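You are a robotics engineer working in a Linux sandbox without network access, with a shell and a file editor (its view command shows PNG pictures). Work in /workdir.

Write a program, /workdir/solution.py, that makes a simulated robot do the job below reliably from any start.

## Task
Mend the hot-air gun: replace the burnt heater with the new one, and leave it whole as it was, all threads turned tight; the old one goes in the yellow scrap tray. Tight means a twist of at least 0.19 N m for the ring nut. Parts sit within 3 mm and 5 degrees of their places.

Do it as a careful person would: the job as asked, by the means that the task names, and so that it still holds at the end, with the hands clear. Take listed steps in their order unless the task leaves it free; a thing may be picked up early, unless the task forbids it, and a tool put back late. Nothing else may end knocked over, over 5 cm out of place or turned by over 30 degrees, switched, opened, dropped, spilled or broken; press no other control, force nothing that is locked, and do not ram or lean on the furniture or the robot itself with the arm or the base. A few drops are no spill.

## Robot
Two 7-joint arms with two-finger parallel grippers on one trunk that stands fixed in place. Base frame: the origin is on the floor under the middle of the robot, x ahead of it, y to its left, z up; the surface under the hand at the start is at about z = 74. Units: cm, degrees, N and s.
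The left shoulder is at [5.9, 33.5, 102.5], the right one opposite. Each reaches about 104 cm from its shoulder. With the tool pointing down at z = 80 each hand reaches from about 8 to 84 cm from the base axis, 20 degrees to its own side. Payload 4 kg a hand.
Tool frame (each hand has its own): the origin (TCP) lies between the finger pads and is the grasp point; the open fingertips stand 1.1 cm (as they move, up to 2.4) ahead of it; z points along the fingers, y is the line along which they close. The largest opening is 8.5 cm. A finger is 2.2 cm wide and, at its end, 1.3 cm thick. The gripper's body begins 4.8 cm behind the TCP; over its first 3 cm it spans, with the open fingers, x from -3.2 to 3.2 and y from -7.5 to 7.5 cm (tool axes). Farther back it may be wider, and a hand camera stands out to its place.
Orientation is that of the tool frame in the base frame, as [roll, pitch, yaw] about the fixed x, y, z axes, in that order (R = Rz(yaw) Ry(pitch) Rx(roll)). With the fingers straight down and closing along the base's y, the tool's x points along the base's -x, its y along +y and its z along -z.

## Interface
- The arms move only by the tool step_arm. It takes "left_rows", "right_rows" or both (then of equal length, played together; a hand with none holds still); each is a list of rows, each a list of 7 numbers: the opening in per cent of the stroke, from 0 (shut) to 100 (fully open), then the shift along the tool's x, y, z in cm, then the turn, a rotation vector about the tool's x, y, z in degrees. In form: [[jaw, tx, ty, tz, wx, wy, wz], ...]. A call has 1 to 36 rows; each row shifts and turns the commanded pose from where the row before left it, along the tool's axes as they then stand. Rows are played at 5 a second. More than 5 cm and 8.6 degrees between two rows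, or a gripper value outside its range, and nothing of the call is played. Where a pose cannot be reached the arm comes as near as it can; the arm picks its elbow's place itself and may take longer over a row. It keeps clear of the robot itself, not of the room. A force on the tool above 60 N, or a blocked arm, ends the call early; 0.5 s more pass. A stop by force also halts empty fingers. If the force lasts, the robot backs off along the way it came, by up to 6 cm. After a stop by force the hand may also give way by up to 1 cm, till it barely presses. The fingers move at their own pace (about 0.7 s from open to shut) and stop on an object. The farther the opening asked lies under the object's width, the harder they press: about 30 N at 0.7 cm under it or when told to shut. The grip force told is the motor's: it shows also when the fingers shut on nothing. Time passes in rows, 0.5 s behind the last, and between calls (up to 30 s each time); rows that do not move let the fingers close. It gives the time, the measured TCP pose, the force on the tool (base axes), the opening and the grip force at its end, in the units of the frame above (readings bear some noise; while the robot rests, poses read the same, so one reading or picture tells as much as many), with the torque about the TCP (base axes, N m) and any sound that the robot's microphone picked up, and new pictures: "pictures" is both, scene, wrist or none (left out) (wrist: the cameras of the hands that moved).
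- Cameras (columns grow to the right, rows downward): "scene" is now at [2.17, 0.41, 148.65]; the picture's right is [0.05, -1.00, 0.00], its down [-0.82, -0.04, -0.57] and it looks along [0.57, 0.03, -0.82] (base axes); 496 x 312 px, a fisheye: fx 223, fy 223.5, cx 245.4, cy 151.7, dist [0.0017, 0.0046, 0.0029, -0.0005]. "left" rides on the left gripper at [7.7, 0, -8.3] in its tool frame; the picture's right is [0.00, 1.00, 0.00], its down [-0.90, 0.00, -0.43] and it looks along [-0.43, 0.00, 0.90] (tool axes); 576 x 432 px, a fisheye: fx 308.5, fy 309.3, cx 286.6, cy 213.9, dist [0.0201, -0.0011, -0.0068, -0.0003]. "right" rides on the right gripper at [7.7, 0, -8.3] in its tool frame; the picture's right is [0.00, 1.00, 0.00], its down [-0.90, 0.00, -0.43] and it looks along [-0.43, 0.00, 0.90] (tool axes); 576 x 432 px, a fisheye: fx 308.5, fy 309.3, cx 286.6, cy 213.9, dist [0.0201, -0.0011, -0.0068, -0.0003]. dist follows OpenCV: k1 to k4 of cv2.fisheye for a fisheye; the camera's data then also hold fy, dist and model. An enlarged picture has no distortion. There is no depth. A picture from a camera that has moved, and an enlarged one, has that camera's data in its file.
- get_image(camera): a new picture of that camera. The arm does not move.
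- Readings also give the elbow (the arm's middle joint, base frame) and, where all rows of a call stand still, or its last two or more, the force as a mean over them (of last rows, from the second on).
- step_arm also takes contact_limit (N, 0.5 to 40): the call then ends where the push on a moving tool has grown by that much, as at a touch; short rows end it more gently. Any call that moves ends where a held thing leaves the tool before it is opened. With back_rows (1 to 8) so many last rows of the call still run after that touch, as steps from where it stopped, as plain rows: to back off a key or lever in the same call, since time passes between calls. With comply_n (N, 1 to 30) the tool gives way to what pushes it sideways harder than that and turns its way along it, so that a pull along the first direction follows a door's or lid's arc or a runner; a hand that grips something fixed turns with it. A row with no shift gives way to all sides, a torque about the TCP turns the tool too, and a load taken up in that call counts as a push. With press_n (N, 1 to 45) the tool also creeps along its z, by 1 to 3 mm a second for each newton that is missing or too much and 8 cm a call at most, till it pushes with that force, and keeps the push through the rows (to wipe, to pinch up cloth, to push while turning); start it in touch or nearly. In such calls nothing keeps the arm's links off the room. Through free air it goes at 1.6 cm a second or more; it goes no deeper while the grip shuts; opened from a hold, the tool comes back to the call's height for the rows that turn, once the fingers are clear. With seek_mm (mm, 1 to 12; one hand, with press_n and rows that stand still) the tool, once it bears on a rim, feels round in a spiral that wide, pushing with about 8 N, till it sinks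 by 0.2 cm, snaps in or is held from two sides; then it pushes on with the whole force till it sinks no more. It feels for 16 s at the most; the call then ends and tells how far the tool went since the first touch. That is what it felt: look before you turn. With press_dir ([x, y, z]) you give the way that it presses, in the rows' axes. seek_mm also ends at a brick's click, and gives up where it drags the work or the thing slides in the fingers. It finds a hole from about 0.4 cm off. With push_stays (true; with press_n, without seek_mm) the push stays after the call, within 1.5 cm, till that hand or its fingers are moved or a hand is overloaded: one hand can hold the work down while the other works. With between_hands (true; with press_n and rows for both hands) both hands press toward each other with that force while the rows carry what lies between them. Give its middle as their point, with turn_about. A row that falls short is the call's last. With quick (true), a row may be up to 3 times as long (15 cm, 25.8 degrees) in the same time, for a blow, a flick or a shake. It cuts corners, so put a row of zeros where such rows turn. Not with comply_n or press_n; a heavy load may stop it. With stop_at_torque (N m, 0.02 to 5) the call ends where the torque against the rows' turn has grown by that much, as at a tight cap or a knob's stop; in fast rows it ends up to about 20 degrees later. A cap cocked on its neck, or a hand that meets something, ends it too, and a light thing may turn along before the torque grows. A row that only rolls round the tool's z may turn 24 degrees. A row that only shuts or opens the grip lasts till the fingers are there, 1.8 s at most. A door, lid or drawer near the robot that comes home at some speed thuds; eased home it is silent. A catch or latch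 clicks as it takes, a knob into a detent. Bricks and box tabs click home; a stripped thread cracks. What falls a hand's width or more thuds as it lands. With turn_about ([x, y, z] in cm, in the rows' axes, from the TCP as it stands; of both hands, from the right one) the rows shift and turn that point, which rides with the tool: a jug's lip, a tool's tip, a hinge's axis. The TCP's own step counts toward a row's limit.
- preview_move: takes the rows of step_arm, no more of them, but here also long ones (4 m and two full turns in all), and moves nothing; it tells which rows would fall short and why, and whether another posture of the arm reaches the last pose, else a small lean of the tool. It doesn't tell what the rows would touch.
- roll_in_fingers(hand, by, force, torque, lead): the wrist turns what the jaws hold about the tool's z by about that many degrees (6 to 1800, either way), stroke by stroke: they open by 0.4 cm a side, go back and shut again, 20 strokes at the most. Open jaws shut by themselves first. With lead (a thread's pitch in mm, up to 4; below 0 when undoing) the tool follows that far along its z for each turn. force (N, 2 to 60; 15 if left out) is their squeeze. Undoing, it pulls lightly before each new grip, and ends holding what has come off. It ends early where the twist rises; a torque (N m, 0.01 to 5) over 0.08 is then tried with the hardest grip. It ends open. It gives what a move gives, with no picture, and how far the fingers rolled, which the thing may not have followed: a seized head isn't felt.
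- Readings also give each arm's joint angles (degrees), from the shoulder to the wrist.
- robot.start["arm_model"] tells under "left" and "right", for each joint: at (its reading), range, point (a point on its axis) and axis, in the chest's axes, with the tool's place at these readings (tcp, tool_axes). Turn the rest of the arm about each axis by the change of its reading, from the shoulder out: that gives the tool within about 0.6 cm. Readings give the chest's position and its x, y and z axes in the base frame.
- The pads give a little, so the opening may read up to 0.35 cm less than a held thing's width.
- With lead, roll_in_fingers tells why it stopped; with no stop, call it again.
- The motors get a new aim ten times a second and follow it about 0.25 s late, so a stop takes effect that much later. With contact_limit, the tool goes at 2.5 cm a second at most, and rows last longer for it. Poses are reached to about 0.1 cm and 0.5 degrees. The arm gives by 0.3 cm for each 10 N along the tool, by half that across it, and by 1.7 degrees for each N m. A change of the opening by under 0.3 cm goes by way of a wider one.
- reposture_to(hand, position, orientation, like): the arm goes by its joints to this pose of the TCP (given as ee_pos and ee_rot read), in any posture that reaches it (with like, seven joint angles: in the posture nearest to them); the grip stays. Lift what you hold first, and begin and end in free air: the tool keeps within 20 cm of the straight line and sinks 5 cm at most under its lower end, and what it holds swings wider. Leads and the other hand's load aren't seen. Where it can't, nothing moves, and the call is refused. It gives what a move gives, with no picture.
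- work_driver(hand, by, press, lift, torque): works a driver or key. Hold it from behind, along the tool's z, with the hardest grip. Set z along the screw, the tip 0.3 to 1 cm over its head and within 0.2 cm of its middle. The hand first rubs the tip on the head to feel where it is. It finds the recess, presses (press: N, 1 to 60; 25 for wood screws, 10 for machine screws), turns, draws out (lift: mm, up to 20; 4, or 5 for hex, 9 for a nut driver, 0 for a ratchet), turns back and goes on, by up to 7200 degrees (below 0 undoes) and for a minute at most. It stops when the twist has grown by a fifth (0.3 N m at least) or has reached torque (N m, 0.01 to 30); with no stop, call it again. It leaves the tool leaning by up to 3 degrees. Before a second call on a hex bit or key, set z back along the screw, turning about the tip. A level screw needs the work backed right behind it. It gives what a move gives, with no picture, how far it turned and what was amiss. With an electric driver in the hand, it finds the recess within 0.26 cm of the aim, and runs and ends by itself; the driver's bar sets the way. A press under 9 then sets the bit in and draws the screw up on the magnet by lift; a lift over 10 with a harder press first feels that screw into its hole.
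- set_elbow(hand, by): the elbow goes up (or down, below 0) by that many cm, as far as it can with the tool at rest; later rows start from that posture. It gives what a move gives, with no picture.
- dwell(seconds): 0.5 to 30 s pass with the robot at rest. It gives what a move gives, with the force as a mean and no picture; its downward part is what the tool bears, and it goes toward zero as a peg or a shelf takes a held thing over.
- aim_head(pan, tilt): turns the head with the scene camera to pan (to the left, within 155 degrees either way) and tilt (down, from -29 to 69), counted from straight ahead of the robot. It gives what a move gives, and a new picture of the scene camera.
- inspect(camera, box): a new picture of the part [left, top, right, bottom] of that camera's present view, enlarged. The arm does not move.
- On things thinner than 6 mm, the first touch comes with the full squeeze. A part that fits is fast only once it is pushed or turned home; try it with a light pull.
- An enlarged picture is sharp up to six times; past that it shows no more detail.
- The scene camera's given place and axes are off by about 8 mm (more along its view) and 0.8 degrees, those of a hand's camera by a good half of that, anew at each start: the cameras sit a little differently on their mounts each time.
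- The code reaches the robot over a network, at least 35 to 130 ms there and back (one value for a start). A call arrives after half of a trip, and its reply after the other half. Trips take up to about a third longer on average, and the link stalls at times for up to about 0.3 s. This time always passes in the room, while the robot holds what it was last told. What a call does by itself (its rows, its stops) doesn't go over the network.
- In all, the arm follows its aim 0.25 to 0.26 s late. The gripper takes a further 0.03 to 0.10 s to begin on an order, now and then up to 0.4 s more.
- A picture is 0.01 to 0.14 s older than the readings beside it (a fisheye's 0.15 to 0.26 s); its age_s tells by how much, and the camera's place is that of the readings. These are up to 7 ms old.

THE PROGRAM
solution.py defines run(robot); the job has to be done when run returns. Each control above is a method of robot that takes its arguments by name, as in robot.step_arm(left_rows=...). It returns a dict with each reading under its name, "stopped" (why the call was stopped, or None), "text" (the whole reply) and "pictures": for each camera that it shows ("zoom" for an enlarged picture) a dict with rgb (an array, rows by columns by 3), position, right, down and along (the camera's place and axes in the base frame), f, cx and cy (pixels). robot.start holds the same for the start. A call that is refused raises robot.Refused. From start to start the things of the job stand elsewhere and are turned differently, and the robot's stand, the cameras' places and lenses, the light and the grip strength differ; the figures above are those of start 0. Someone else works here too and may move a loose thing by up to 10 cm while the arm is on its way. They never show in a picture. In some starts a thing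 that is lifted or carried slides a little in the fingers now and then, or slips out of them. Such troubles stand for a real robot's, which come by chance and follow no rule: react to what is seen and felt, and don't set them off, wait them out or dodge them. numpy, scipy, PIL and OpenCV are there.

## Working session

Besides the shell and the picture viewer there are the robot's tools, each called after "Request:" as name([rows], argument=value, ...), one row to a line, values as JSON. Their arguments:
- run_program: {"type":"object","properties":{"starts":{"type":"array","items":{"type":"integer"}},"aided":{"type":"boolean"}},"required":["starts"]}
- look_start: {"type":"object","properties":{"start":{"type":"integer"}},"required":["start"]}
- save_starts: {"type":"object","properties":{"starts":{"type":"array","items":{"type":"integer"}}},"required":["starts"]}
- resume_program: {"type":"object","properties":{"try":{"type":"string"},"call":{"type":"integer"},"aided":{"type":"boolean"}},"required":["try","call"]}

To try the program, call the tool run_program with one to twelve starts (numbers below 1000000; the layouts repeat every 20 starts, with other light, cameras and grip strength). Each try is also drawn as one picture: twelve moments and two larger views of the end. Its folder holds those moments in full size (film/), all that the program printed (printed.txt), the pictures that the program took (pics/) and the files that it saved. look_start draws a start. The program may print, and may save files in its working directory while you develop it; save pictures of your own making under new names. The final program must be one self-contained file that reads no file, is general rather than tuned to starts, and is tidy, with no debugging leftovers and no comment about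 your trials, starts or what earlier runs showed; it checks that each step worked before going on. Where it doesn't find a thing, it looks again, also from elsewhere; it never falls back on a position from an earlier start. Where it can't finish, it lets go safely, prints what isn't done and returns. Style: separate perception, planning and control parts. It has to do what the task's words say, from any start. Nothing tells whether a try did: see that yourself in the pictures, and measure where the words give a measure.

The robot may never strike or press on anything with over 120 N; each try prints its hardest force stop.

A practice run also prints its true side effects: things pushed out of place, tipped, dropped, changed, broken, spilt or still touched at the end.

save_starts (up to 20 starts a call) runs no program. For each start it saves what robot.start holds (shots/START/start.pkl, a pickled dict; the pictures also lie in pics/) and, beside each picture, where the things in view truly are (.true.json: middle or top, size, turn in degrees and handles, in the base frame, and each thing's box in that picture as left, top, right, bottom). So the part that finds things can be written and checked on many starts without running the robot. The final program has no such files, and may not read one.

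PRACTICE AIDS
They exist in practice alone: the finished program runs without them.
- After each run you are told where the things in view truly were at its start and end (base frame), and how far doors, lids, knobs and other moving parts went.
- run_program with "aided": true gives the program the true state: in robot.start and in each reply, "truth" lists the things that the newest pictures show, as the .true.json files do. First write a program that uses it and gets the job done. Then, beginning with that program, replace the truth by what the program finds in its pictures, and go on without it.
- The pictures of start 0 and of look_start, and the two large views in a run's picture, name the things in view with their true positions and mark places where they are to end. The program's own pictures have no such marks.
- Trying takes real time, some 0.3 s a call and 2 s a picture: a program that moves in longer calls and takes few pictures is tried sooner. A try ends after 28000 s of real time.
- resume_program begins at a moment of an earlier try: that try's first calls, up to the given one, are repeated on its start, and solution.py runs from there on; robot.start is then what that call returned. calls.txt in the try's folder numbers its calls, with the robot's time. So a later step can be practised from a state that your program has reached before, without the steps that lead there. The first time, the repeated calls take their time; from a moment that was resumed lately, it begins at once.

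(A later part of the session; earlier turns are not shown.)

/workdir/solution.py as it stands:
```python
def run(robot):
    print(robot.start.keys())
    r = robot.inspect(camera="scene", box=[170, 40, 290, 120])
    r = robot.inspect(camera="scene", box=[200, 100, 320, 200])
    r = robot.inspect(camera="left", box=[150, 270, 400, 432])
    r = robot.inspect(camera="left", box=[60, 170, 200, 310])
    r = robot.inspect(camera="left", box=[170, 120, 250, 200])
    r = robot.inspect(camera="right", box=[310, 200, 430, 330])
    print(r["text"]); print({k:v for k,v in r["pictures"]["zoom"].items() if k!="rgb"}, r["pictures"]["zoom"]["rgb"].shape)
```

View /workdir/runs/003_start0/film.png

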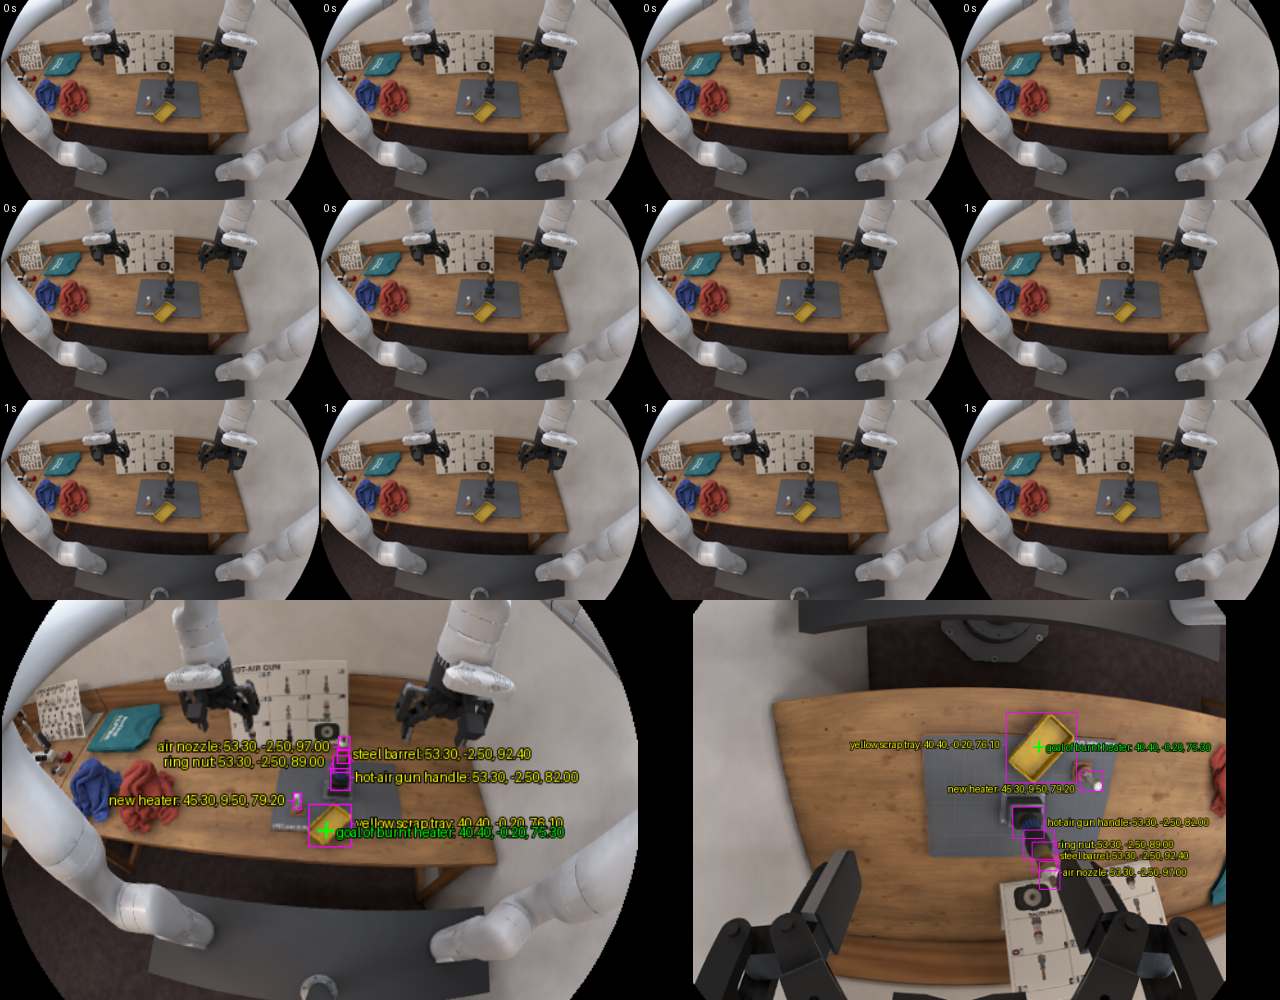

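View /workdir/runs/003_start0/pics/001_zoom.png

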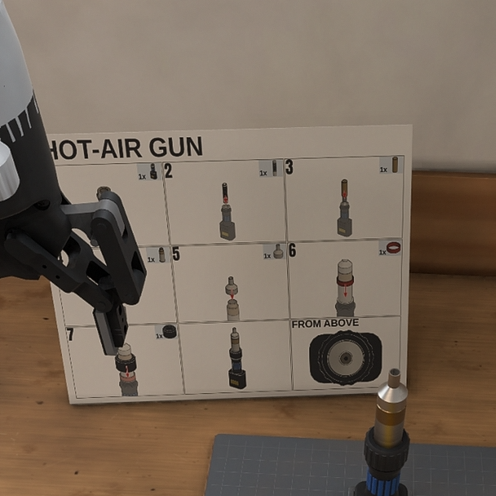

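View /workdir/runs/003_start0/pics/002_zoom.png

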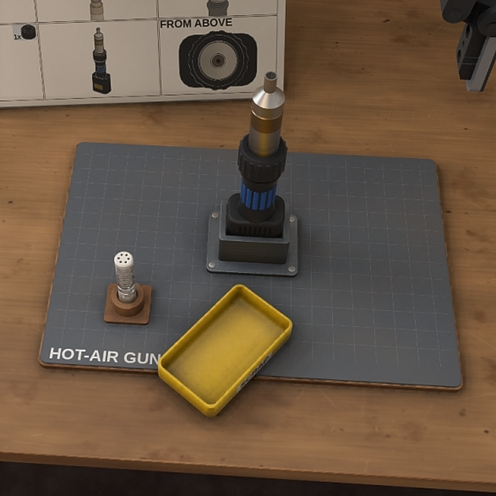

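View /workdir/runs/003_start0/pics/003_zoom.png

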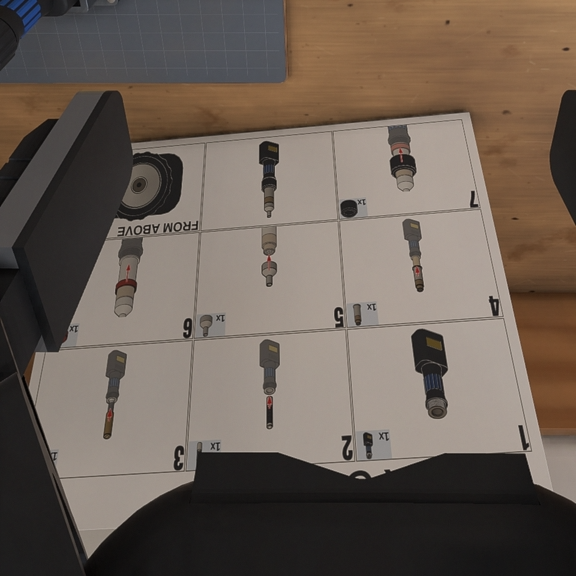

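View /workdir/runs/003_start0/pics/004_zoom.png

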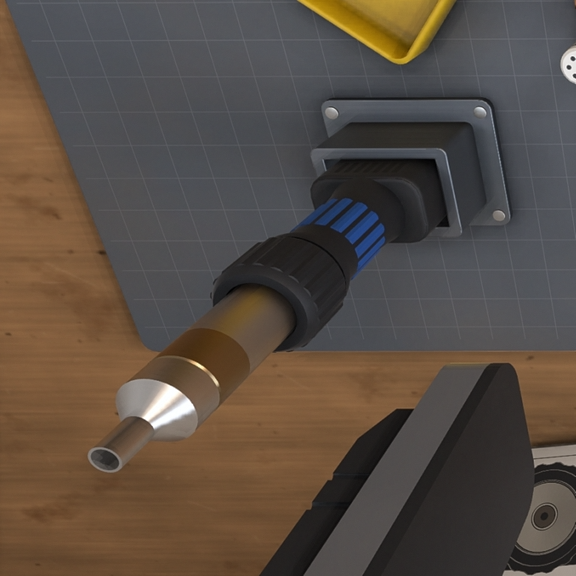

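View /workdir/runs/003_start0/pics/005_zoom.png

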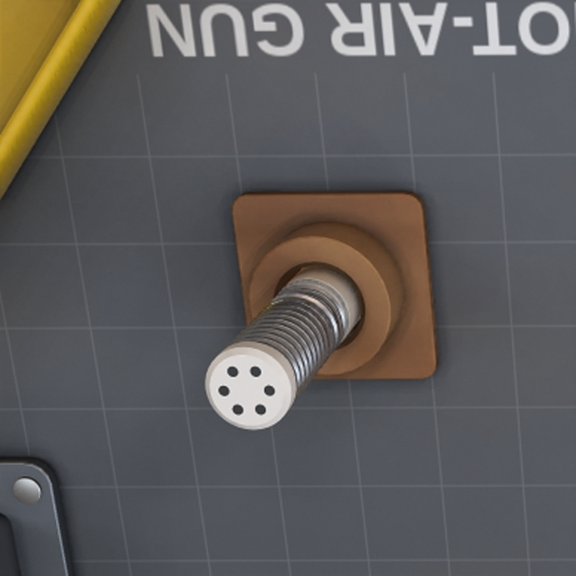

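```bash
cd /workdir; mkdir -p dev; cat > dev/base.py <<'EOF'
import numpy as np, cv2
from scipy.spatial.transform import Rotation as Rot

DOWN = np.diag([-1.0, 1.0, -1.0])
def Rz(a): return Rot.from_euler('z', a, degrees=True).as_matrix()
def Ry(a): return Rot.from_euler('y', a, degrees=True).as_matrix()
def Rx(a): return Rot.from_euler('x', a, degrees=True).as_matrix()

class Arm:
    def __init__(s, robot, hand):
        s.robot, s.hand = robot, hand
        s.read(robot.start); s.jaw = 100.0
    def read(s, r):
        h = s.hand
        s.r = r
        if h + '_ee_pos' not in r: return r
        s.p = np.array(r[h + '_ee_pos'], float)
        s.R = Rot.from_euler('xyz', r[h + '_ee_rot'], degrees=True).as_matrix()
        s.F = np.array(r[h + '_force']); s.T = np.array(r[h + '_torque'])
        s.open = r[h + '_opening']; s.grip = r[h + '_finger_force']; s.q = r[h + '_joint angles']
        return r
    def log(s, tag=''):
        r = s.r; h = s.hand
        print(f"[{r.get('t')}] {tag} {h} p={r[h+'_ee_pos']} rot={r[h+'_ee_rot']} F={r[h+'_force']} T={r[h+'_torque']} open={s.open} grip={s.grip} q7={s.q[6]} stop={r['stopped']}")
        extra = [l for l in r['text'].split('\n') if not l.startswith(('t:', 'left_', 'right_', 'chest', 'head pan', 'truth'))]
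        if extra: print('      ', extra)
    def rows(s, rows, pictures='none', **kw):
        rows = [[float(v) for v in r] for r in rows]
        return s.read(s.robot.step_arm(**{s.hand + '_rows': rows}, pictures=pictures, **kw))
    def plan(s, p, R, step=3.0, turn=8.0):
        p = np.array(p, float)
        d = p - s.p
        w = Rot.from_matrix(s.R.T @ R).as_rotvec()
        n = int(max(1, np.ceil(np.linalg.norm(d) / step), np.ceil(np.degrees(np.linalg.norm(w)) / turn)))
        rows = []; Rc = s.R.copy()
        for i in range(n):
            rows.append([s.jaw, *(Rc.T @ d / n), *np.degrees(w / n)])
            Rc = Rc @ Rot.from_rotvec(w / n).as_matrix()
        return rows
    def go(s, p, R=None, step=3.0, turn=8.0, jaw=None, pictures='none', **kw):
        if jaw is not None: s.jaw = jaw
        if R is None: R = s.R
        rows = s.plan(p, R, step, turn)
        while rows:
            r = s.rows(rows[:36], pictures=pictures if len(rows) <= 36 else 'none', **kw); rows = rows[36:]
            if r['stopped']: break
        return r
    def set_jaw(s, cm, n=1, **kw):
        s.jaw = float(np.clip(cm / 8.5 * 100, 0, 100))
        return s.rows([[s.jaw, 0, 0, 0, 0, 0, 0]] * n, **kw)

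CAM_P = np.array([7.7, 0, -8.3]); CAM_R = np.array([[0, 1, 0], [-0.9027, 0, -0.4303], [-0.4303, 0, 0.9027]]).T
def truth(r, name):
    for t in r.get('truth', []):
        if t['name'] == name: return t
def project(pic, P):
    P = np.atleast_2d(P) - pic['position']
    x, y, z = P @ pic['right'], P @ pic['down'], P @ pic['along']
    if pic.get('model') == 'fisheye':
        r = np.hypot(x, y) + 1e-12; th = np.arctan2(r, z); k = pic['dist']
        td = th * (1 + k[0]*th**2 + k[1]*th**4 + k[2]*th**6 + k[3]*th**8)
        return np.stack([pic['f']*td*x/r + pic['cx'], pic['fy']*td*y/r + pic['cy']], -1)
    return np.stack([pic['f']*x/z + pic['cx'], pic['f']*y/z + pic['cy']], -1)
def zoom_at(robot, cam, P, half):
    pic = robot.get_image(camera=cam)['pictures'][cam]
    u, v = project(pic, P)[0]
    return robot.inspect(camera=cam, box=[int(u-half), int(v-half), int(u+half), int(v+half)])
EOF
cat > dev/e1.py <<'EOF'
def run(robot):
    L = Arm(robot, 'left'); Rr = Arm(robot, 'right')
    L.go([45, 14, 112], Ry(-25) @ DOWN, pictures='both'); L.log('a')
    L.go([60, 14, 104], Ry(-25) @ DOWN, pictures='both'); L.log('b')
    print(L.r['text'])
    for b in ([150,60,290,200],[280,60,420,200],[150,170,290,310],[280,170,420,310]):
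        robot.inspect(camera='left', box=b)
    Rr.go([46, -22, 100], Rz(60) @ Ry(-50) @ DOWN, pictures='both'); Rr.log('c')
EOF
cat dev/base.py dev/e1.py > solution.py
```

```text
(no output)
```

Request:
run_program(starts=[0], aided=true)

```text
start 0: the program ran to its end; ended at 6 s after 7 calls; force stops 0; side effects: none; picture: runs/004_start0/film.png
truly, at the start (base frame, cm): new heater middle [45.3, 9.5, 79.2], turned -90.0 degrees; steel barrel middle [53.3, -2.5, 92.4], turned -90.0 degrees; air nozzle middle [53.3, -2.5, 97.0], turned -90.0 degrees; ring nut middle [53.3, -2.5, 89.0], turned -90.0 degrees; scrap yellow top [40.4, -0.2, 75.3], turned -38.0 degrees; hot-air gun handle middle [53.3, -2.5, 82.0], turned -90.0 degrees; yellow scrap tray middle [40.4, -0.2, 76.1], turned -38.0 degrees
truly, at the end (base frame, cm): new heater middle [45.3, 9.5, 79.2], turned -90.0 degrees; steel barrel middle [53.3, -2.5, 92.4], turned -90.0 degrees; air nozzle middle [53.3, -2.5, 97.0], turned -90.0 degrees; ring nut middle [53.3, -2.5, 89.0], turned -90.0 degrees; scrap yellow top [40.4, -0.2, 75.3], turned -38.0 degrees; hot-air gun handle middle [53.3, -2.5, 82.0], turned -90.0 degrees; hot-air gun leaflet middle [82.0, 16.3, 87.3], turned -83.0 degrees; hot-air gun board middle [52.3, -2.5, 76.5], turned -90.0 degrees; yellow scrap tray middle [40.4, -0.2, 76.1], turned -38.0 degrees
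[1.4] a left p=[45.16, 13.9, 112.09] rot=[179.7, 24.8, 179.9] F=[0.2, 0.1, 0.0] T=[-0.01, -0.01, 0.04] open=8.52 grip=0.0 q7=136.5 stop=None
       ["left joints allow a turn about the tool's z of: [40.0, -310.0]"]
[3.2] b left p=[60.07, 13.98, 104.15] rot=[-179.7, 25.0, -180.0] F=[0.4, -0.2, 1.1] T=[0.02, 0.03, 0.0] open=8.52 grip=0.1 q7=135.3 stop=None
       ["left joints allow a turn about the tool's z of: [60.0, -360.0]"]
t: 3.2
left_ee_pos: [60.07, 13.98, 104.15]
left_ee_rot: [-179.7, 25.0, -180.0]
left_force: [0.4, -0.2, 1.1]
left_torque: [0.02, 0.03, 0.0]
left_opening: 8.52
left_finger_force: 0.1
left_joint angles: [3.0, 24.5, -32.3, 85.7, 31.2, 54.3, 135.3]
left_elbow: [23.25, 32.5, 141.06]
right_ee_pos: [34.12, -15.81, 118.94]
right_ee_rot: [179.9, 0.1, 180.0]
right_force: [-0.2, -1.2, -0.2]
right_torque: [0.0, -0.01, 0.0]
right_opening: 8.52
right_finger_force: 0.0
right_joint angles: [36.0, 2.5, 5.2, 77.7, -0.2, 99.7, 149.1]
right_elbow: [7.68, -32.61, 144.54]
left joints allow a turn about the tool's z of: [60.0, -360.0]
chest position: [-0.0, -0.0, 102.48]
chest axes: [[1.0, 0.0, 0.0], [0.0, 1.0, 0.0], [0.0, 0.0, 1.0]]
head pan, tilt: [3.0, 55.3]
[6.3] c right p=[40.89, -19.34, 108.35] rot=[173.0, 26.6, -150.4] F=[-0.6, -0.4, 0.5] T=[0.0, 0.02, -0.01] open=8.52 grip=0.1 q7=176.0 stop=stopped in row 7 (right hand): the arm was blocked (upper arm on something outside); the commanded pose is now the measured one
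       ["right joints allow a turn about the tool's z of: [360.0, -60.0]", 'the right upper arm leant on something, up to 33 N', 'stops so far: 1', 'stopped in row 7 (right hand): the arm was blocked (upper arm on something outside); the commanded pose is now the measured one']
```

View /workdir/runs/004_start0/film.png

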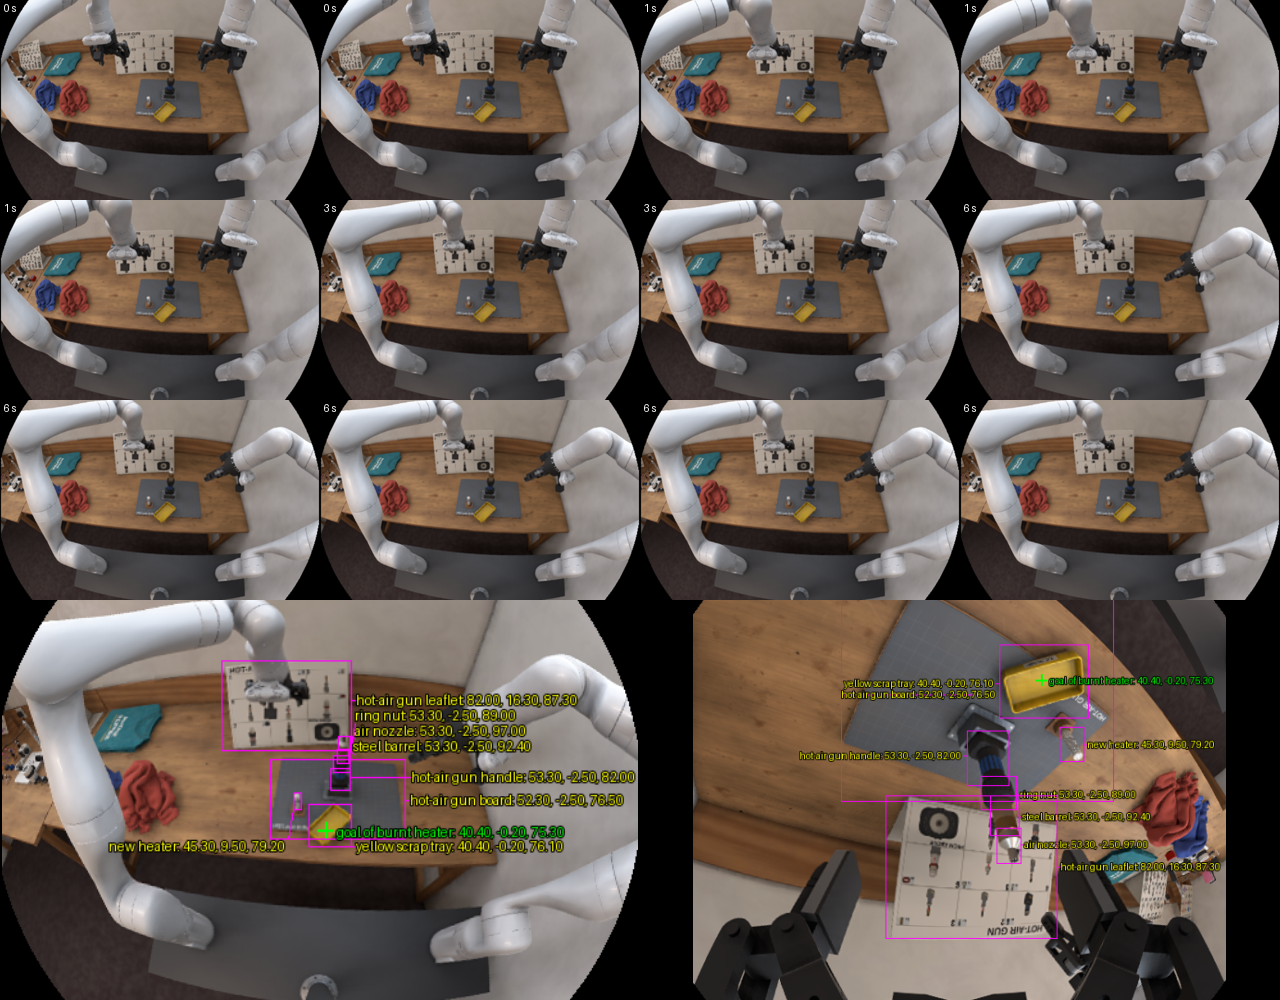

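```bash
cd /workdir; ls runs/004_start0/pics; cat > dev/mont.py <<'EOF'
import sys, cv2, numpy as np, os
def mont(files, out, cols=2, size=None):
    ims=[cv2.imread(f) for f in files]
    if size: ims=[cv2.resize(i,(size,int(i.shape[0]*size/i.shape[1])),interpolation=cv2.INTER_AREA) for i in ims]
    h=max(i.shape[0] for i in ims); w=max(i.shape[1] for i in ims)
    rows=(len(ims)+cols-1)//cols
    M=np.zeros((rows*h,cols*w,3),np.uint8)
    for k,i in enumerate(ims):
        i=i.copy(); cv2.putText(i,os.path.basename(files[k])[:-4],(4,14),0,0.45,(0,255,0),1)
        M[k//cols*h:k//cols*h+i.shape[0],k%cols*w:k%cols*w+i.shape[1]]=i
    cv2.imwrite(out,M)
if __name__=='__main__':
    cols=int(sys.argv[1]); size=int(sys.argv[2]) or None
    mont(sys.argv[3:],'/workdir/m.png',cols,size)
EOF
python3 dev/mont.py 2 0 runs/004_start0/pics/002_left.png runs/004_start0/pics/00[3-6]_zoom.png runs/004_start0/pics/007_scene.png
```

```text
000_left.json
000_left.png
000_right.json
000_right.png
000_scene.json
000_scene.png
001_left.json
001_left.png
001_scene.json
001_scene.png
002_left.json
002_left.png
002_scene.json
002_scene.png
003_zoom.json
003_zoom.png
004_zoom.json
004_zoom.png
005_zoom.json
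005_zoom.png
006_zoom.json
006_zoom.png
007_right.json
007_right.png
007_scene.json
007_scene.png
```

View /workdir/m.png

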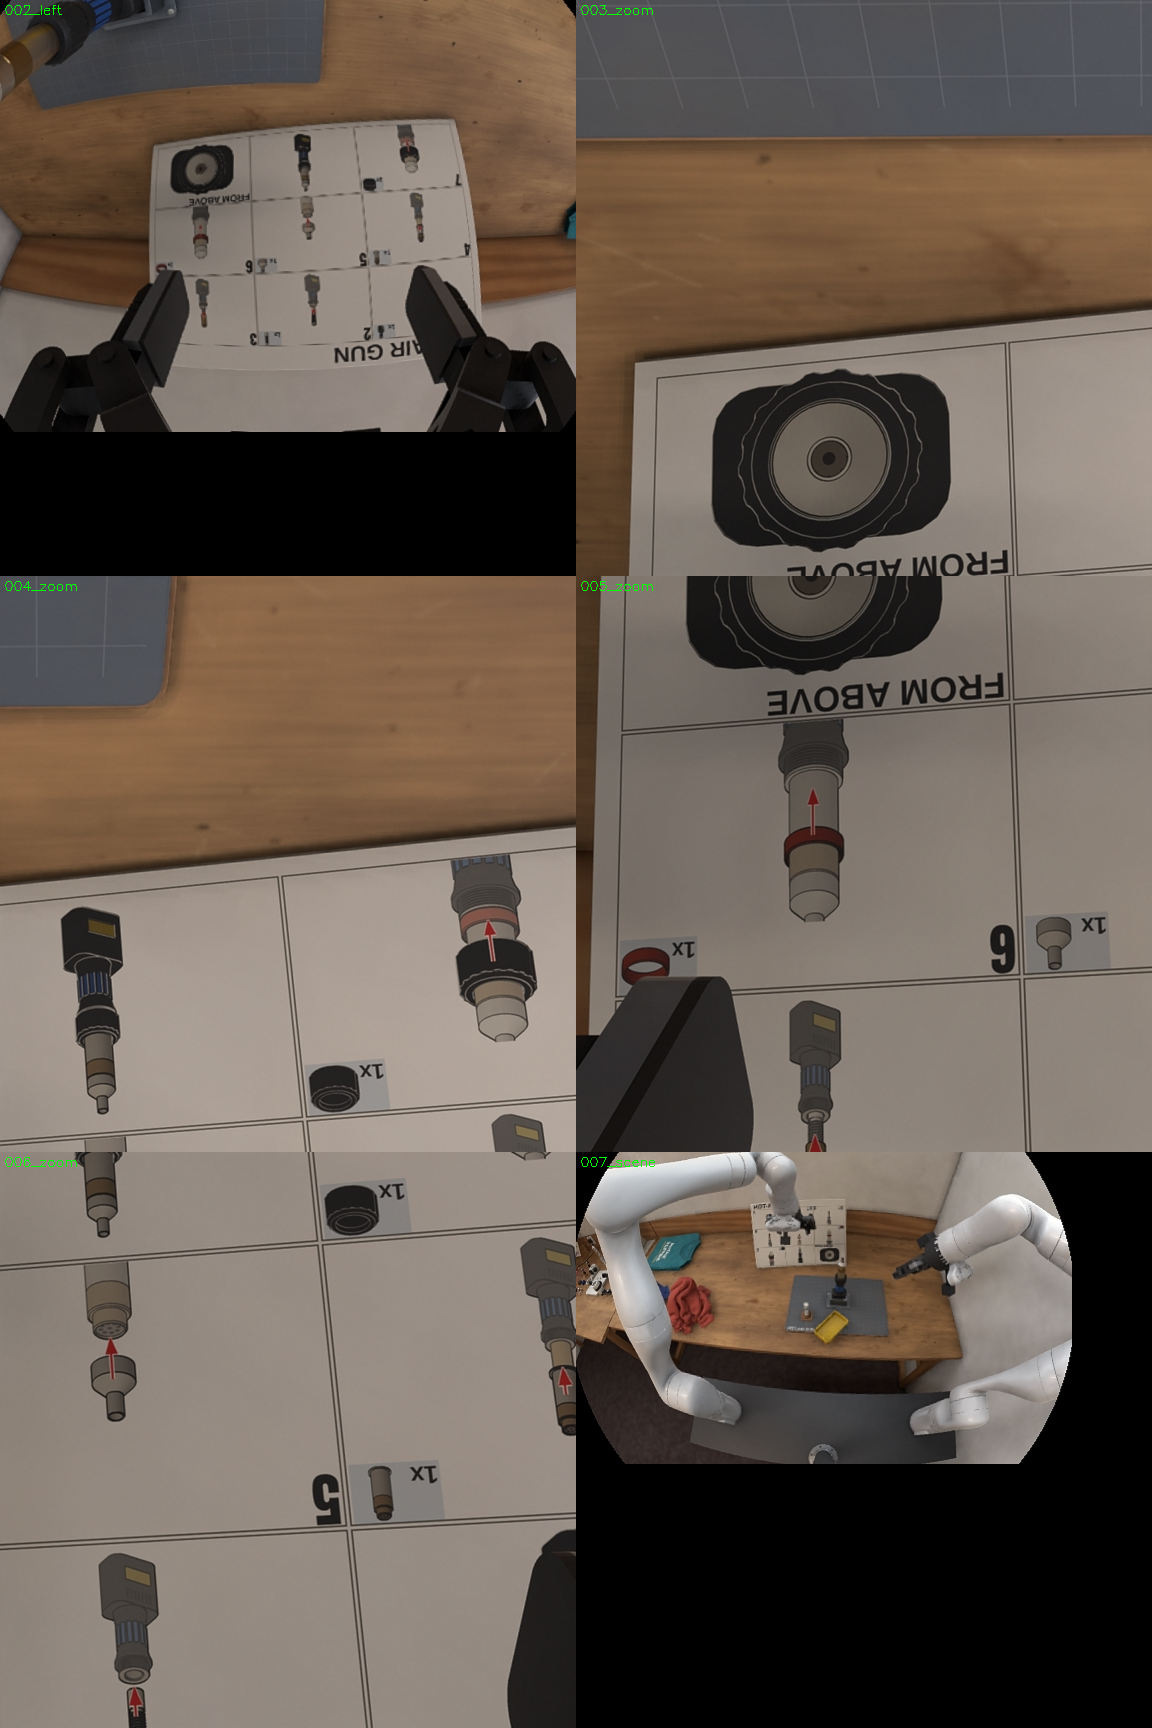

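```bash
cd /workdir; cat > dev/e2.py <<'EOF'
def run(robot):
    L = Arm(robot, 'left'); Rr = Arm(robot, 'right')
    L.go([60, 16, 110], Ry(-40) @ DOWN, pictures='wrist'); L.log('b')
    for b in ([160,170,260,270],[240,170,340,270],[320,170,420,270],[320,110,420,210]):
        robot.inspect(camera='left', box=b)
    # side view of the gun from the left, camera on top
    H = Rz(-90) @ Ry(-90) @ DOWN @ Rz(180)
    print(H)
    L.go([50, 18, 110], DOWN); L.log()
    L.go([53.3, 14, 100], Rz(90) @ Ry(70) @ DOWN) if False else None
    r = robot.reposture_to(hand='left', position=[53.3, 12, 96], orientation=[float(v) for v in Rot.from_matrix(Rz(90) @ Ry(80) @ DOWN).as_euler('xyz', degrees=True)])
    L.read(r); L.log('side'); print(r['text'])
    for z in (97, 90, 82):
        zoom_at(robot, 'left', np.array([53.3, -2.5, z]), 70)
    robot.get_image(camera='scene')
EOF
cat dev/base.py dev/e2.py > solution.py; python3 dev/mont.py 4 0 shots/{0,1,2,3,4,5,6,7,8,9,10,11,12,13,14,15,16,17,18,19}/pics/000_scene.png; cp m.png m2.png
```

```text
(no output)
```

Request:
run_program(starts=[0], aided=true)

```text
start 0: the program ran to its end; ended at 8 s after 14 calls; force stops 0; side effects: none; picture: runs/005_start0/film.png
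truly, at the start (base frame, cm): new heater middle [45.3, 9.5, 79.2], turned -90.0 degrees; steel barrel middle [53.3, -2.5, 92.4], turned -90.0 degrees; air nozzle middle [53.3, -2.5, 97.0], turned -90.0 degrees; ring nut middle [53.3, -2.5, 89.0], turned -90.0 degrees; scrap yellow top [40.4, -0.2, 75.3], turned -38.0 degrees; hot-air gun handle middle [53.3, -2.5, 82.0], turned -90.0 degrees; yellow scrap tray middle [40.4, -0.2, 76.1], turned -38.0 degrees
truly, at the end (base frame, cm): new heater middle [45.3, 9.5, 79.2], turned -90.0 degrees; steel barrel middle [53.3, -2.5, 92.4], turned -90.0 degrees; air nozzle middle [53.3, -2.5, 97.0], turned -90.0 degrees; ring nut middle [53.3, -2.5, 89.0], turned -90.0 degrees; scrap yellow top [40.4, -0.2, 75.3], turned -38.0 degrees; hot-air gun handle middle [53.3, -2.5, 82.0], turned -90.0 degrees; hot-air gun board middle [52.3, -2.5, 76.5], turned -90.0 degrees; yellow scrap tray middle [40.4, -0.2, 76.1], turned -38.0 degrees; hot-air gun leaflet middle [82.0, 16.3, 87.3], turned -83.0 degrees
[2.0] b left p=[60.26, 15.83, 110.18] rot=[179.8, 39.7, 179.8] F=[0.6, 0.3, -0.2] T=[-0.02, 0.01, 0.03] open=8.52 grip=0.0 q7=128.8 stop=None
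       ["left joints allow a turn about the tool's z of: [50.0, -360.0]"]
[[ 1.22464680e-16 -1.00000000e+00  2.22044605e-16]
 [-2.22044605e-16 -2.22044605e-16 -1.00000000e+00]
 [ 1.00000000e+00  1.22464680e-16 -2.22044605e-16]]
[4.1]  left p=[49.89, 18.11, 109.85] rot=[-179.9, 0.6, -179.9] F=[-0.8, 0.3, -0.6] T=[0.02, -0.06, -0.05] open=8.52 grip=0.0 q7=150.3 stop=None
       ["left joints allow a turn about the tool's z of: [60.0, -350.0]"]
[7.3] side left p=[53.29, 12.05, 95.98] rot=[-179.6, -80.0, -90.5] F=[0.3, 0.2, 0.2] T=[-0.02, 0.01, 0.01] open=8.52 grip=0.1 q7=125.0 stop=None
t: 7.3
left_ee_pos: [53.29, 12.05, 95.98]
left_ee_rot: [-179.6, -80.0, -90.5]
left_force: [0.3, 0.2, 0.2]
left_torque: [-0.02, 0.01, 0.01]
left_opening: 8.52
left_finger_force: 0.1
left_joint angles: [-43.7, 69.3, -57.8, 97.9, -35.8, 49.4, 125.0]
left_elbow: [33.75, 60.66, 117.98]
right_ee_pos: [34.13, -15.8, 118.94]
right_ee_rot: [179.9, 0.1, 180.0]
right_force: [-0.1, 0.2, -0.3]
right_torque: [-0.02, 0.01, -0.03]
right_opening: 8.52
right_finger_force: 0.2
right_joint angles: [36.0, 2.5, 5.2, 77.7, -0.3, 99.7, 149.1]
right_elbow: [7.69, -32.25, 144.25]
chest position: [-0.0, -0.0, 102.48]
chest axes: [[1.0, 0.0, 0.0], [0.0, 1.0, 0.0], [0.0, 0.0, 1.0]]
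head pan, tilt: [3.0, 55.3]
```

View /workdir/m2.png

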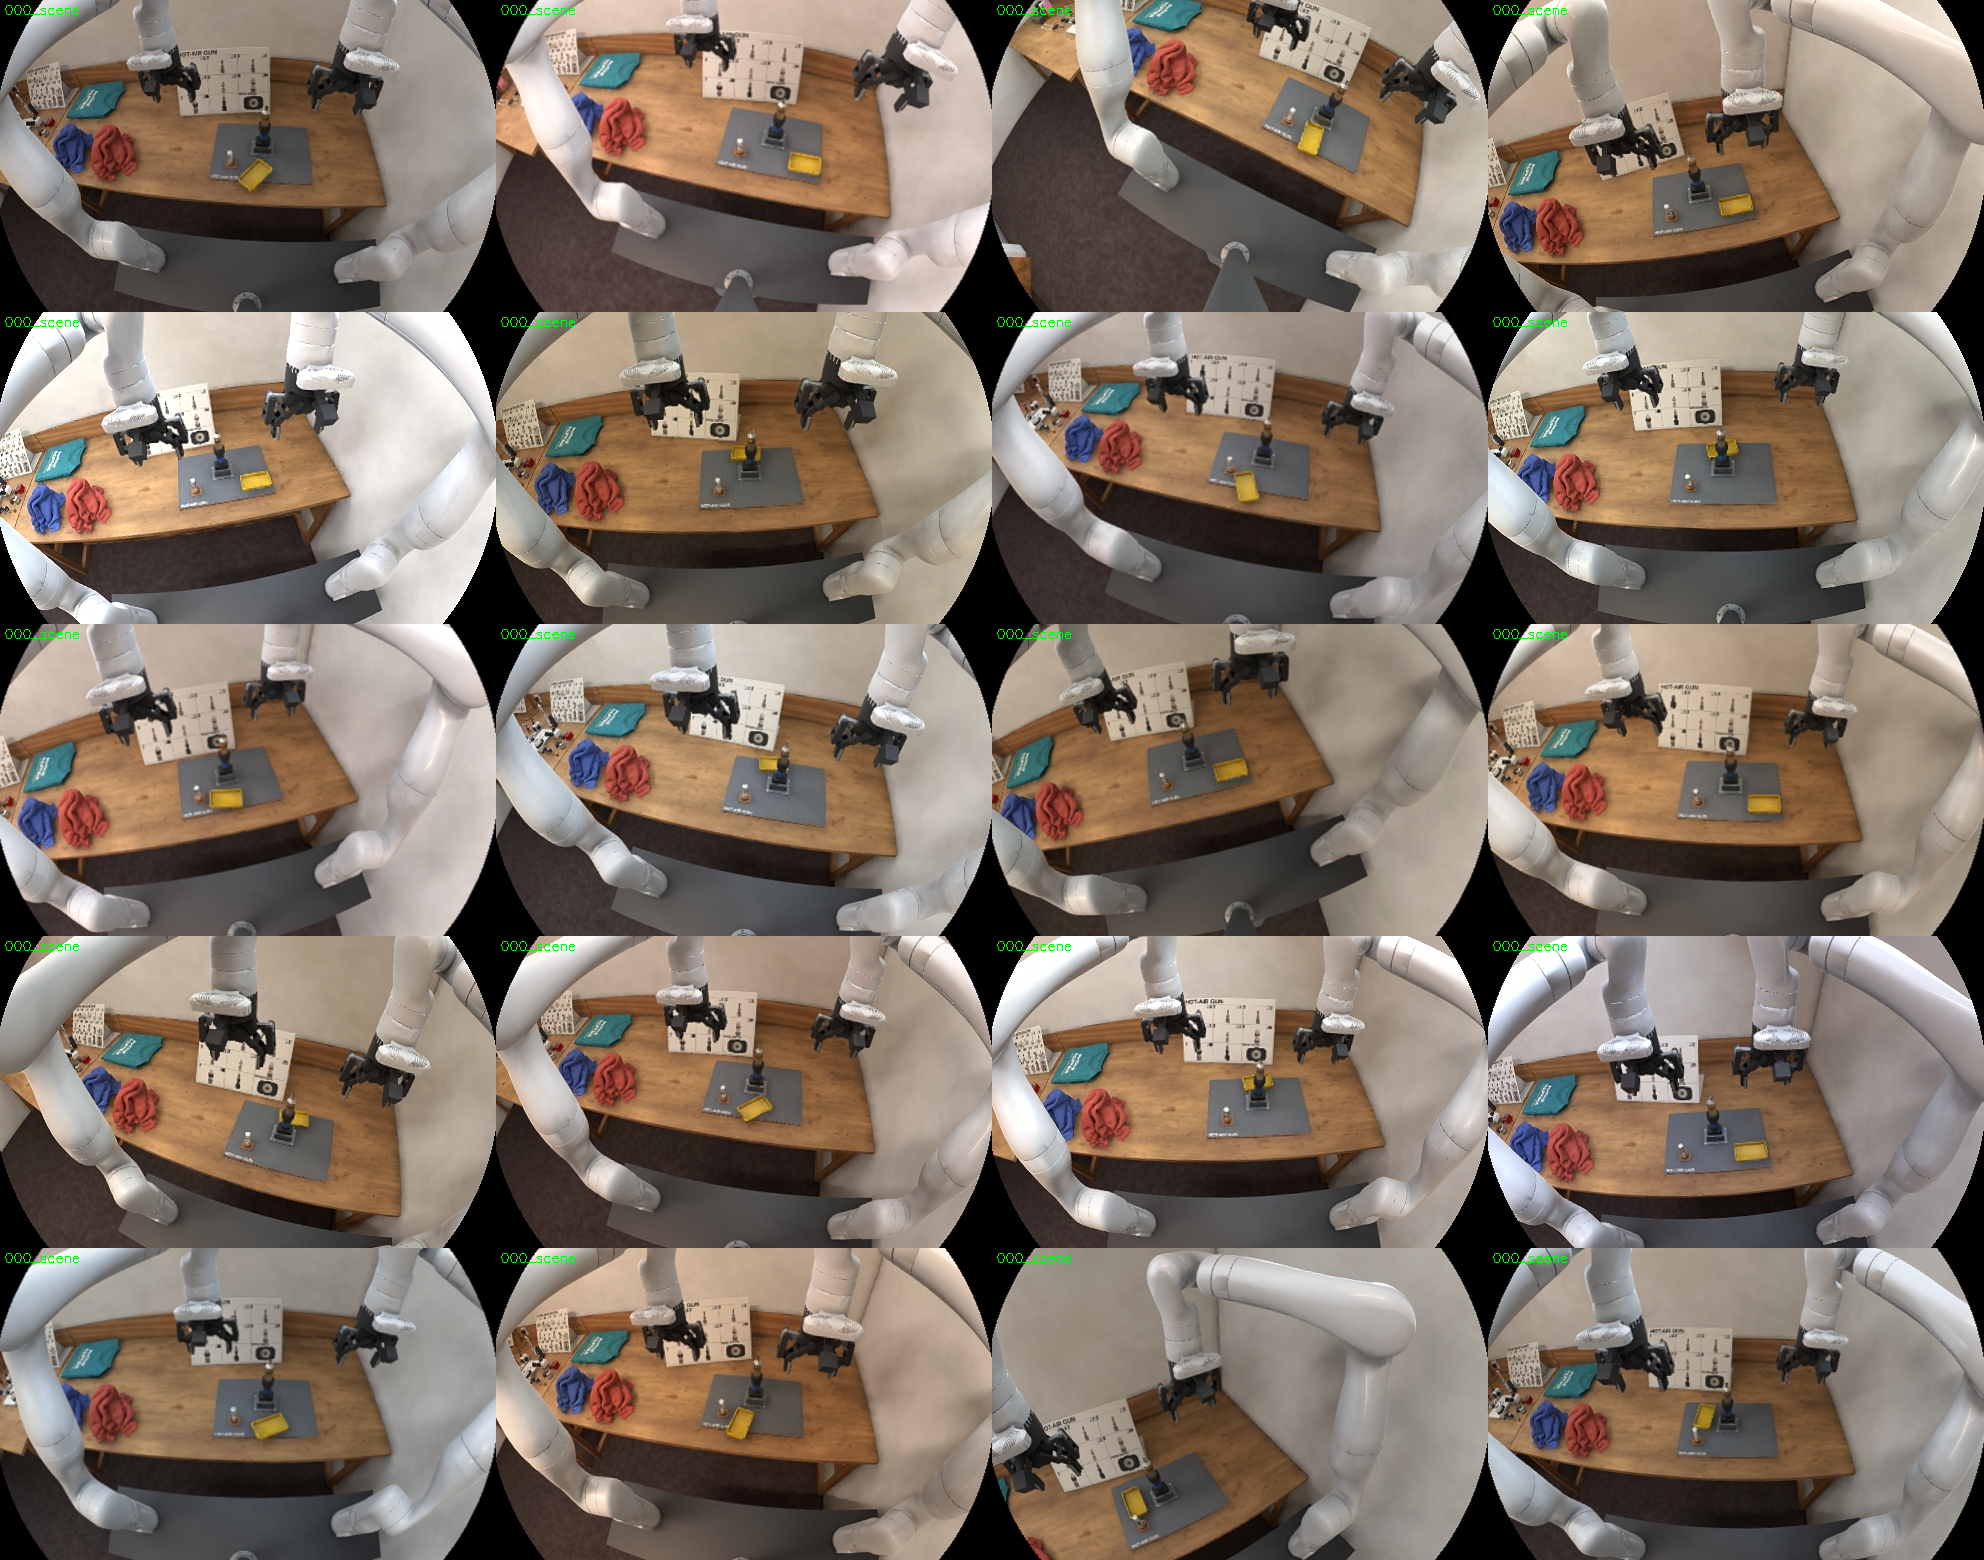

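```bash
cd /workdir; ls runs/005_start0/pics/*.png; python3 dev/mont.py 2 0 runs/005_start0/pics/00[2-5]_zoom.png; cp m.png m2.png;  python3 dev/mont.py 2 0 runs/005_start0/pics/{009,011,013}_zoom.png runs/005_start0/pics/008_left.png
```

```text
runs/005_start0/pics/000_left.png
runs/005_start0/pics/000_right.png
runs/005_start0/pics/000_scene.png
runs/005_start0/pics/001_left.png
runs/005_start0/pics/002_zoom.png
runs/005_start0/pics/003_zoom.png
runs/005_start0/pics/004_zoom.png
runs/005_start0/pics/005_zoom.png
runs/005_start0/pics/009_left.png
runs/005_start0/pics/010_zoom.png
runs/005_start0/pics/011_left.png
runs/005_start0/pics/012_zoom.png
runs/005_start0/pics/013_left.png
runs/005_start0/pics/014_zoom.png
runs/005_start0/pics/015_scene.png[ WARN:0@0.018] global loadsave.cpp:275 findDecoder imread_('runs/005_start0/pics/009_zoom.png'): can't open/read file: check file path/integrity
[ WARN:0@0.018] global loadsave.cpp:275 findDecoder imread_('runs/005_start0/pics/011_zoom.png'): can't open/read file: check file path/integrity
[ WARN:0@0.018] global loadsave.cpp:275 findDecoder imread_('runs/005_start0/pics/013_zoom.png'): can't open/read file: check file path/integrity
[ WARN:0@0.018] global loadsave.cpp:275 findDecoder imread_('runs/005_start0/pics/008_left.png'): can't open/read file: check file path/integrity
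Traceback (most recent call last):
  File "/workdir/dev/mont.py", line 14, in <module>
    mont(sys.argv[3:],'/workdir/m.png',cols,size)
    ~~~~^^^^^^^^^^^^^^^^^^^^^^^^^^^^^^^^^^^^^^^^^
  File "/workdir/dev/mont.py", line 5, in mont
    h=max(i.shape[0] for i in ims); w=max(i.shape[1] for i in ims)
  File "/workdir/dev/mont.py", line 5, in <genexpr>
    h=max(i.shape[0] for i in ims); w=max(i.shape[1] for i in ims)
          ^^^^^^^
AttributeError: 'NoneType' object has no attribute 'shape'
```

View /workdir/m2.png

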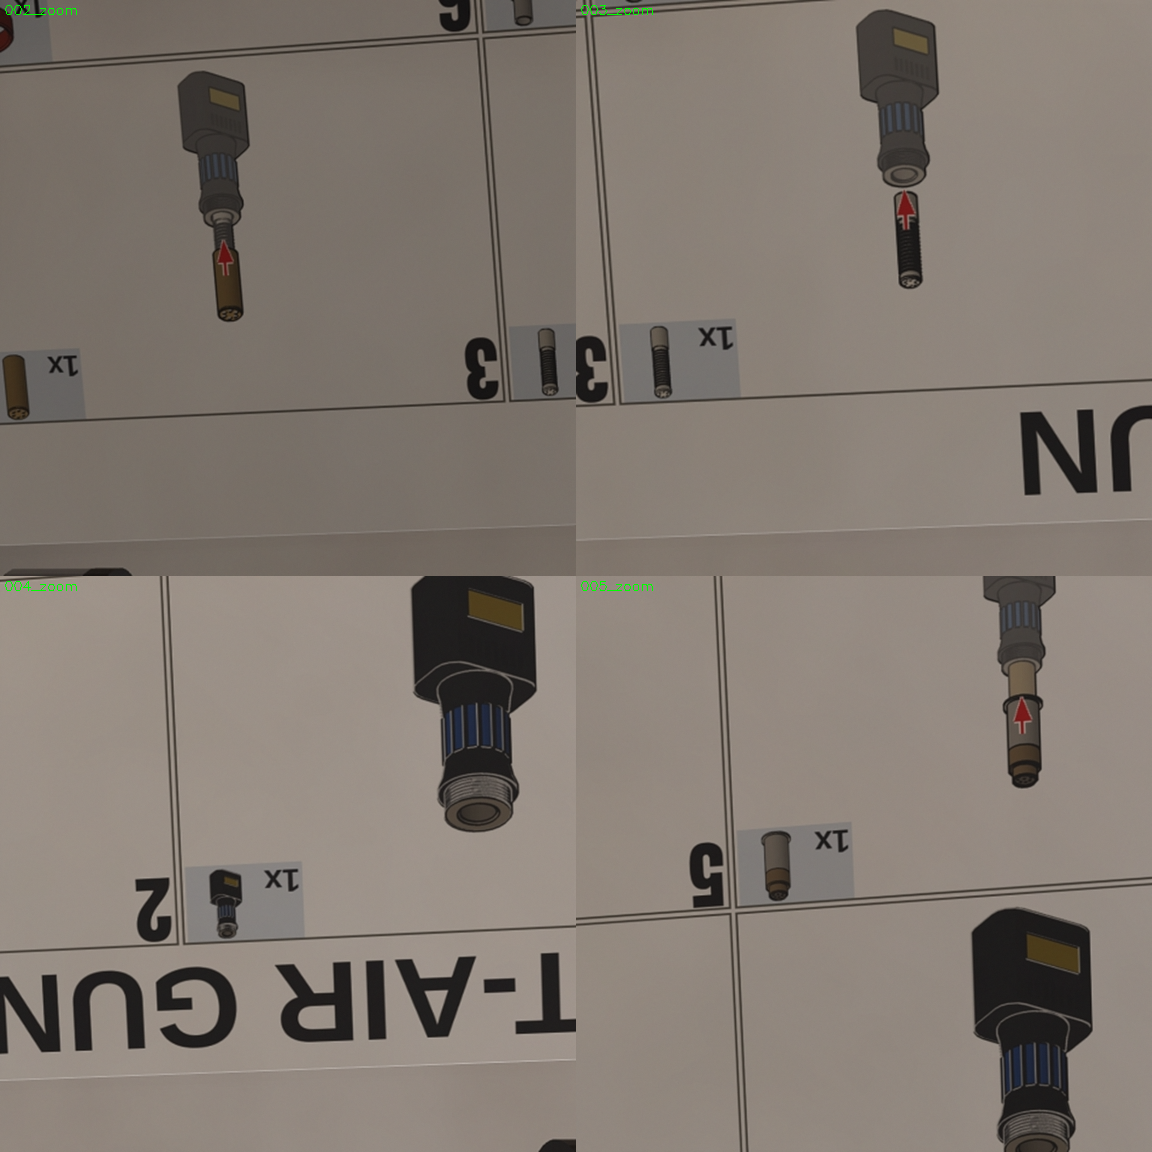

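View /workdir/m.png

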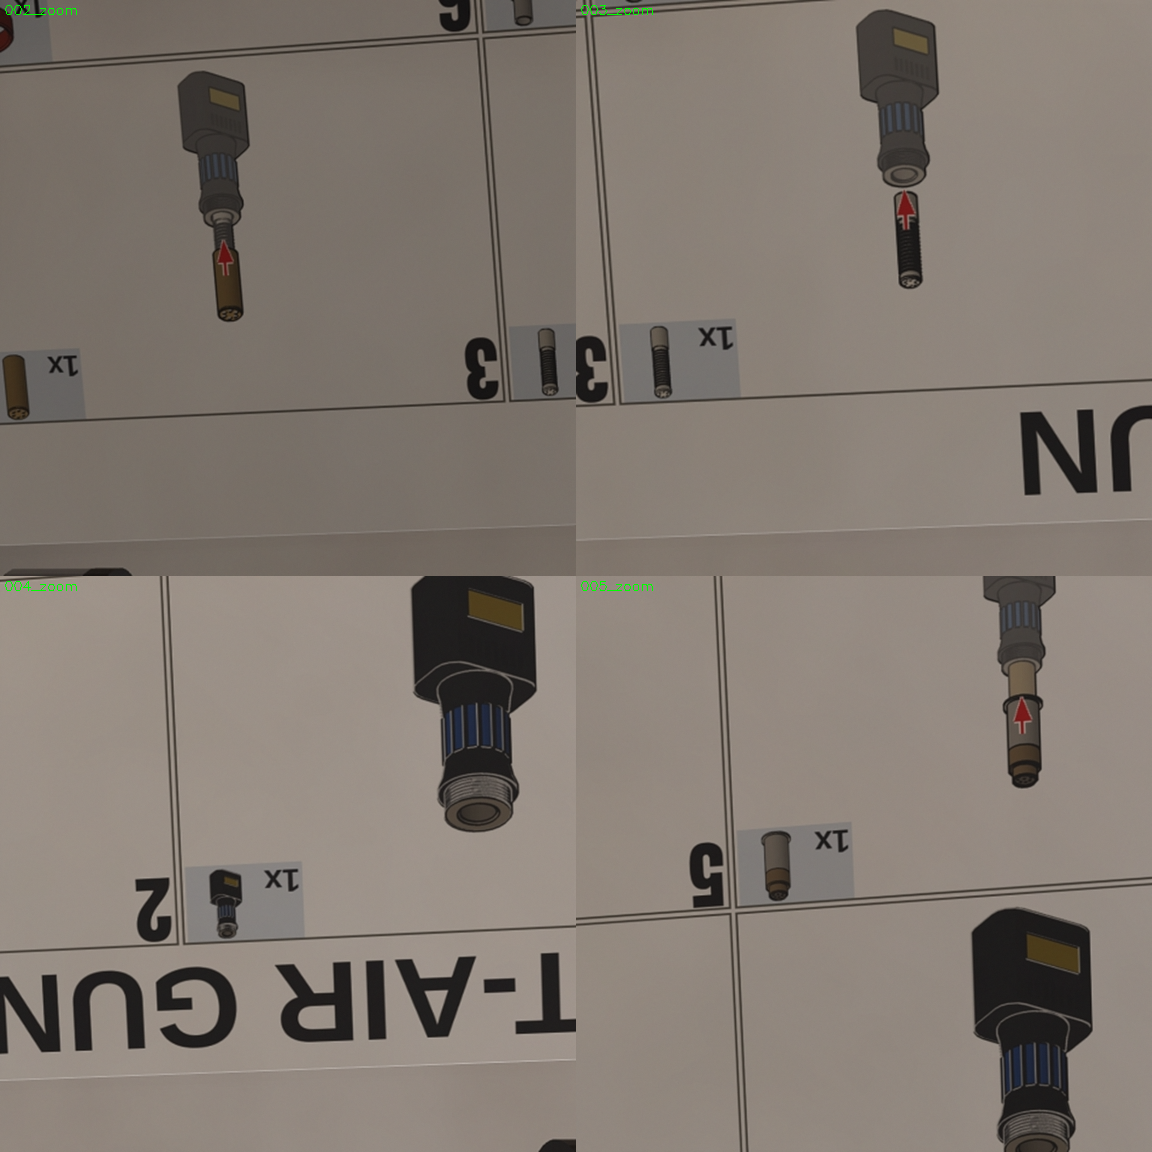

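```bash
cd /workdir; python3 dev/mont.py 2 0 runs/005_start0/pics/{010,012,014}_zoom.png runs/005_start0/pics/009_left.png; cat runs/005_start0/pics/010_zoom.json
```

```text
{"position": [53.24, 18.91, 105.03], "right": [-1.0, 0.0028, -0.0016], "down": [0.003, 0.5809, -0.814], "along": [-0.0014, -0.814, -0.5809], "f": 1146.0, "cx": 294.7, "cy": 616.2, "age_s": 0.228}
```

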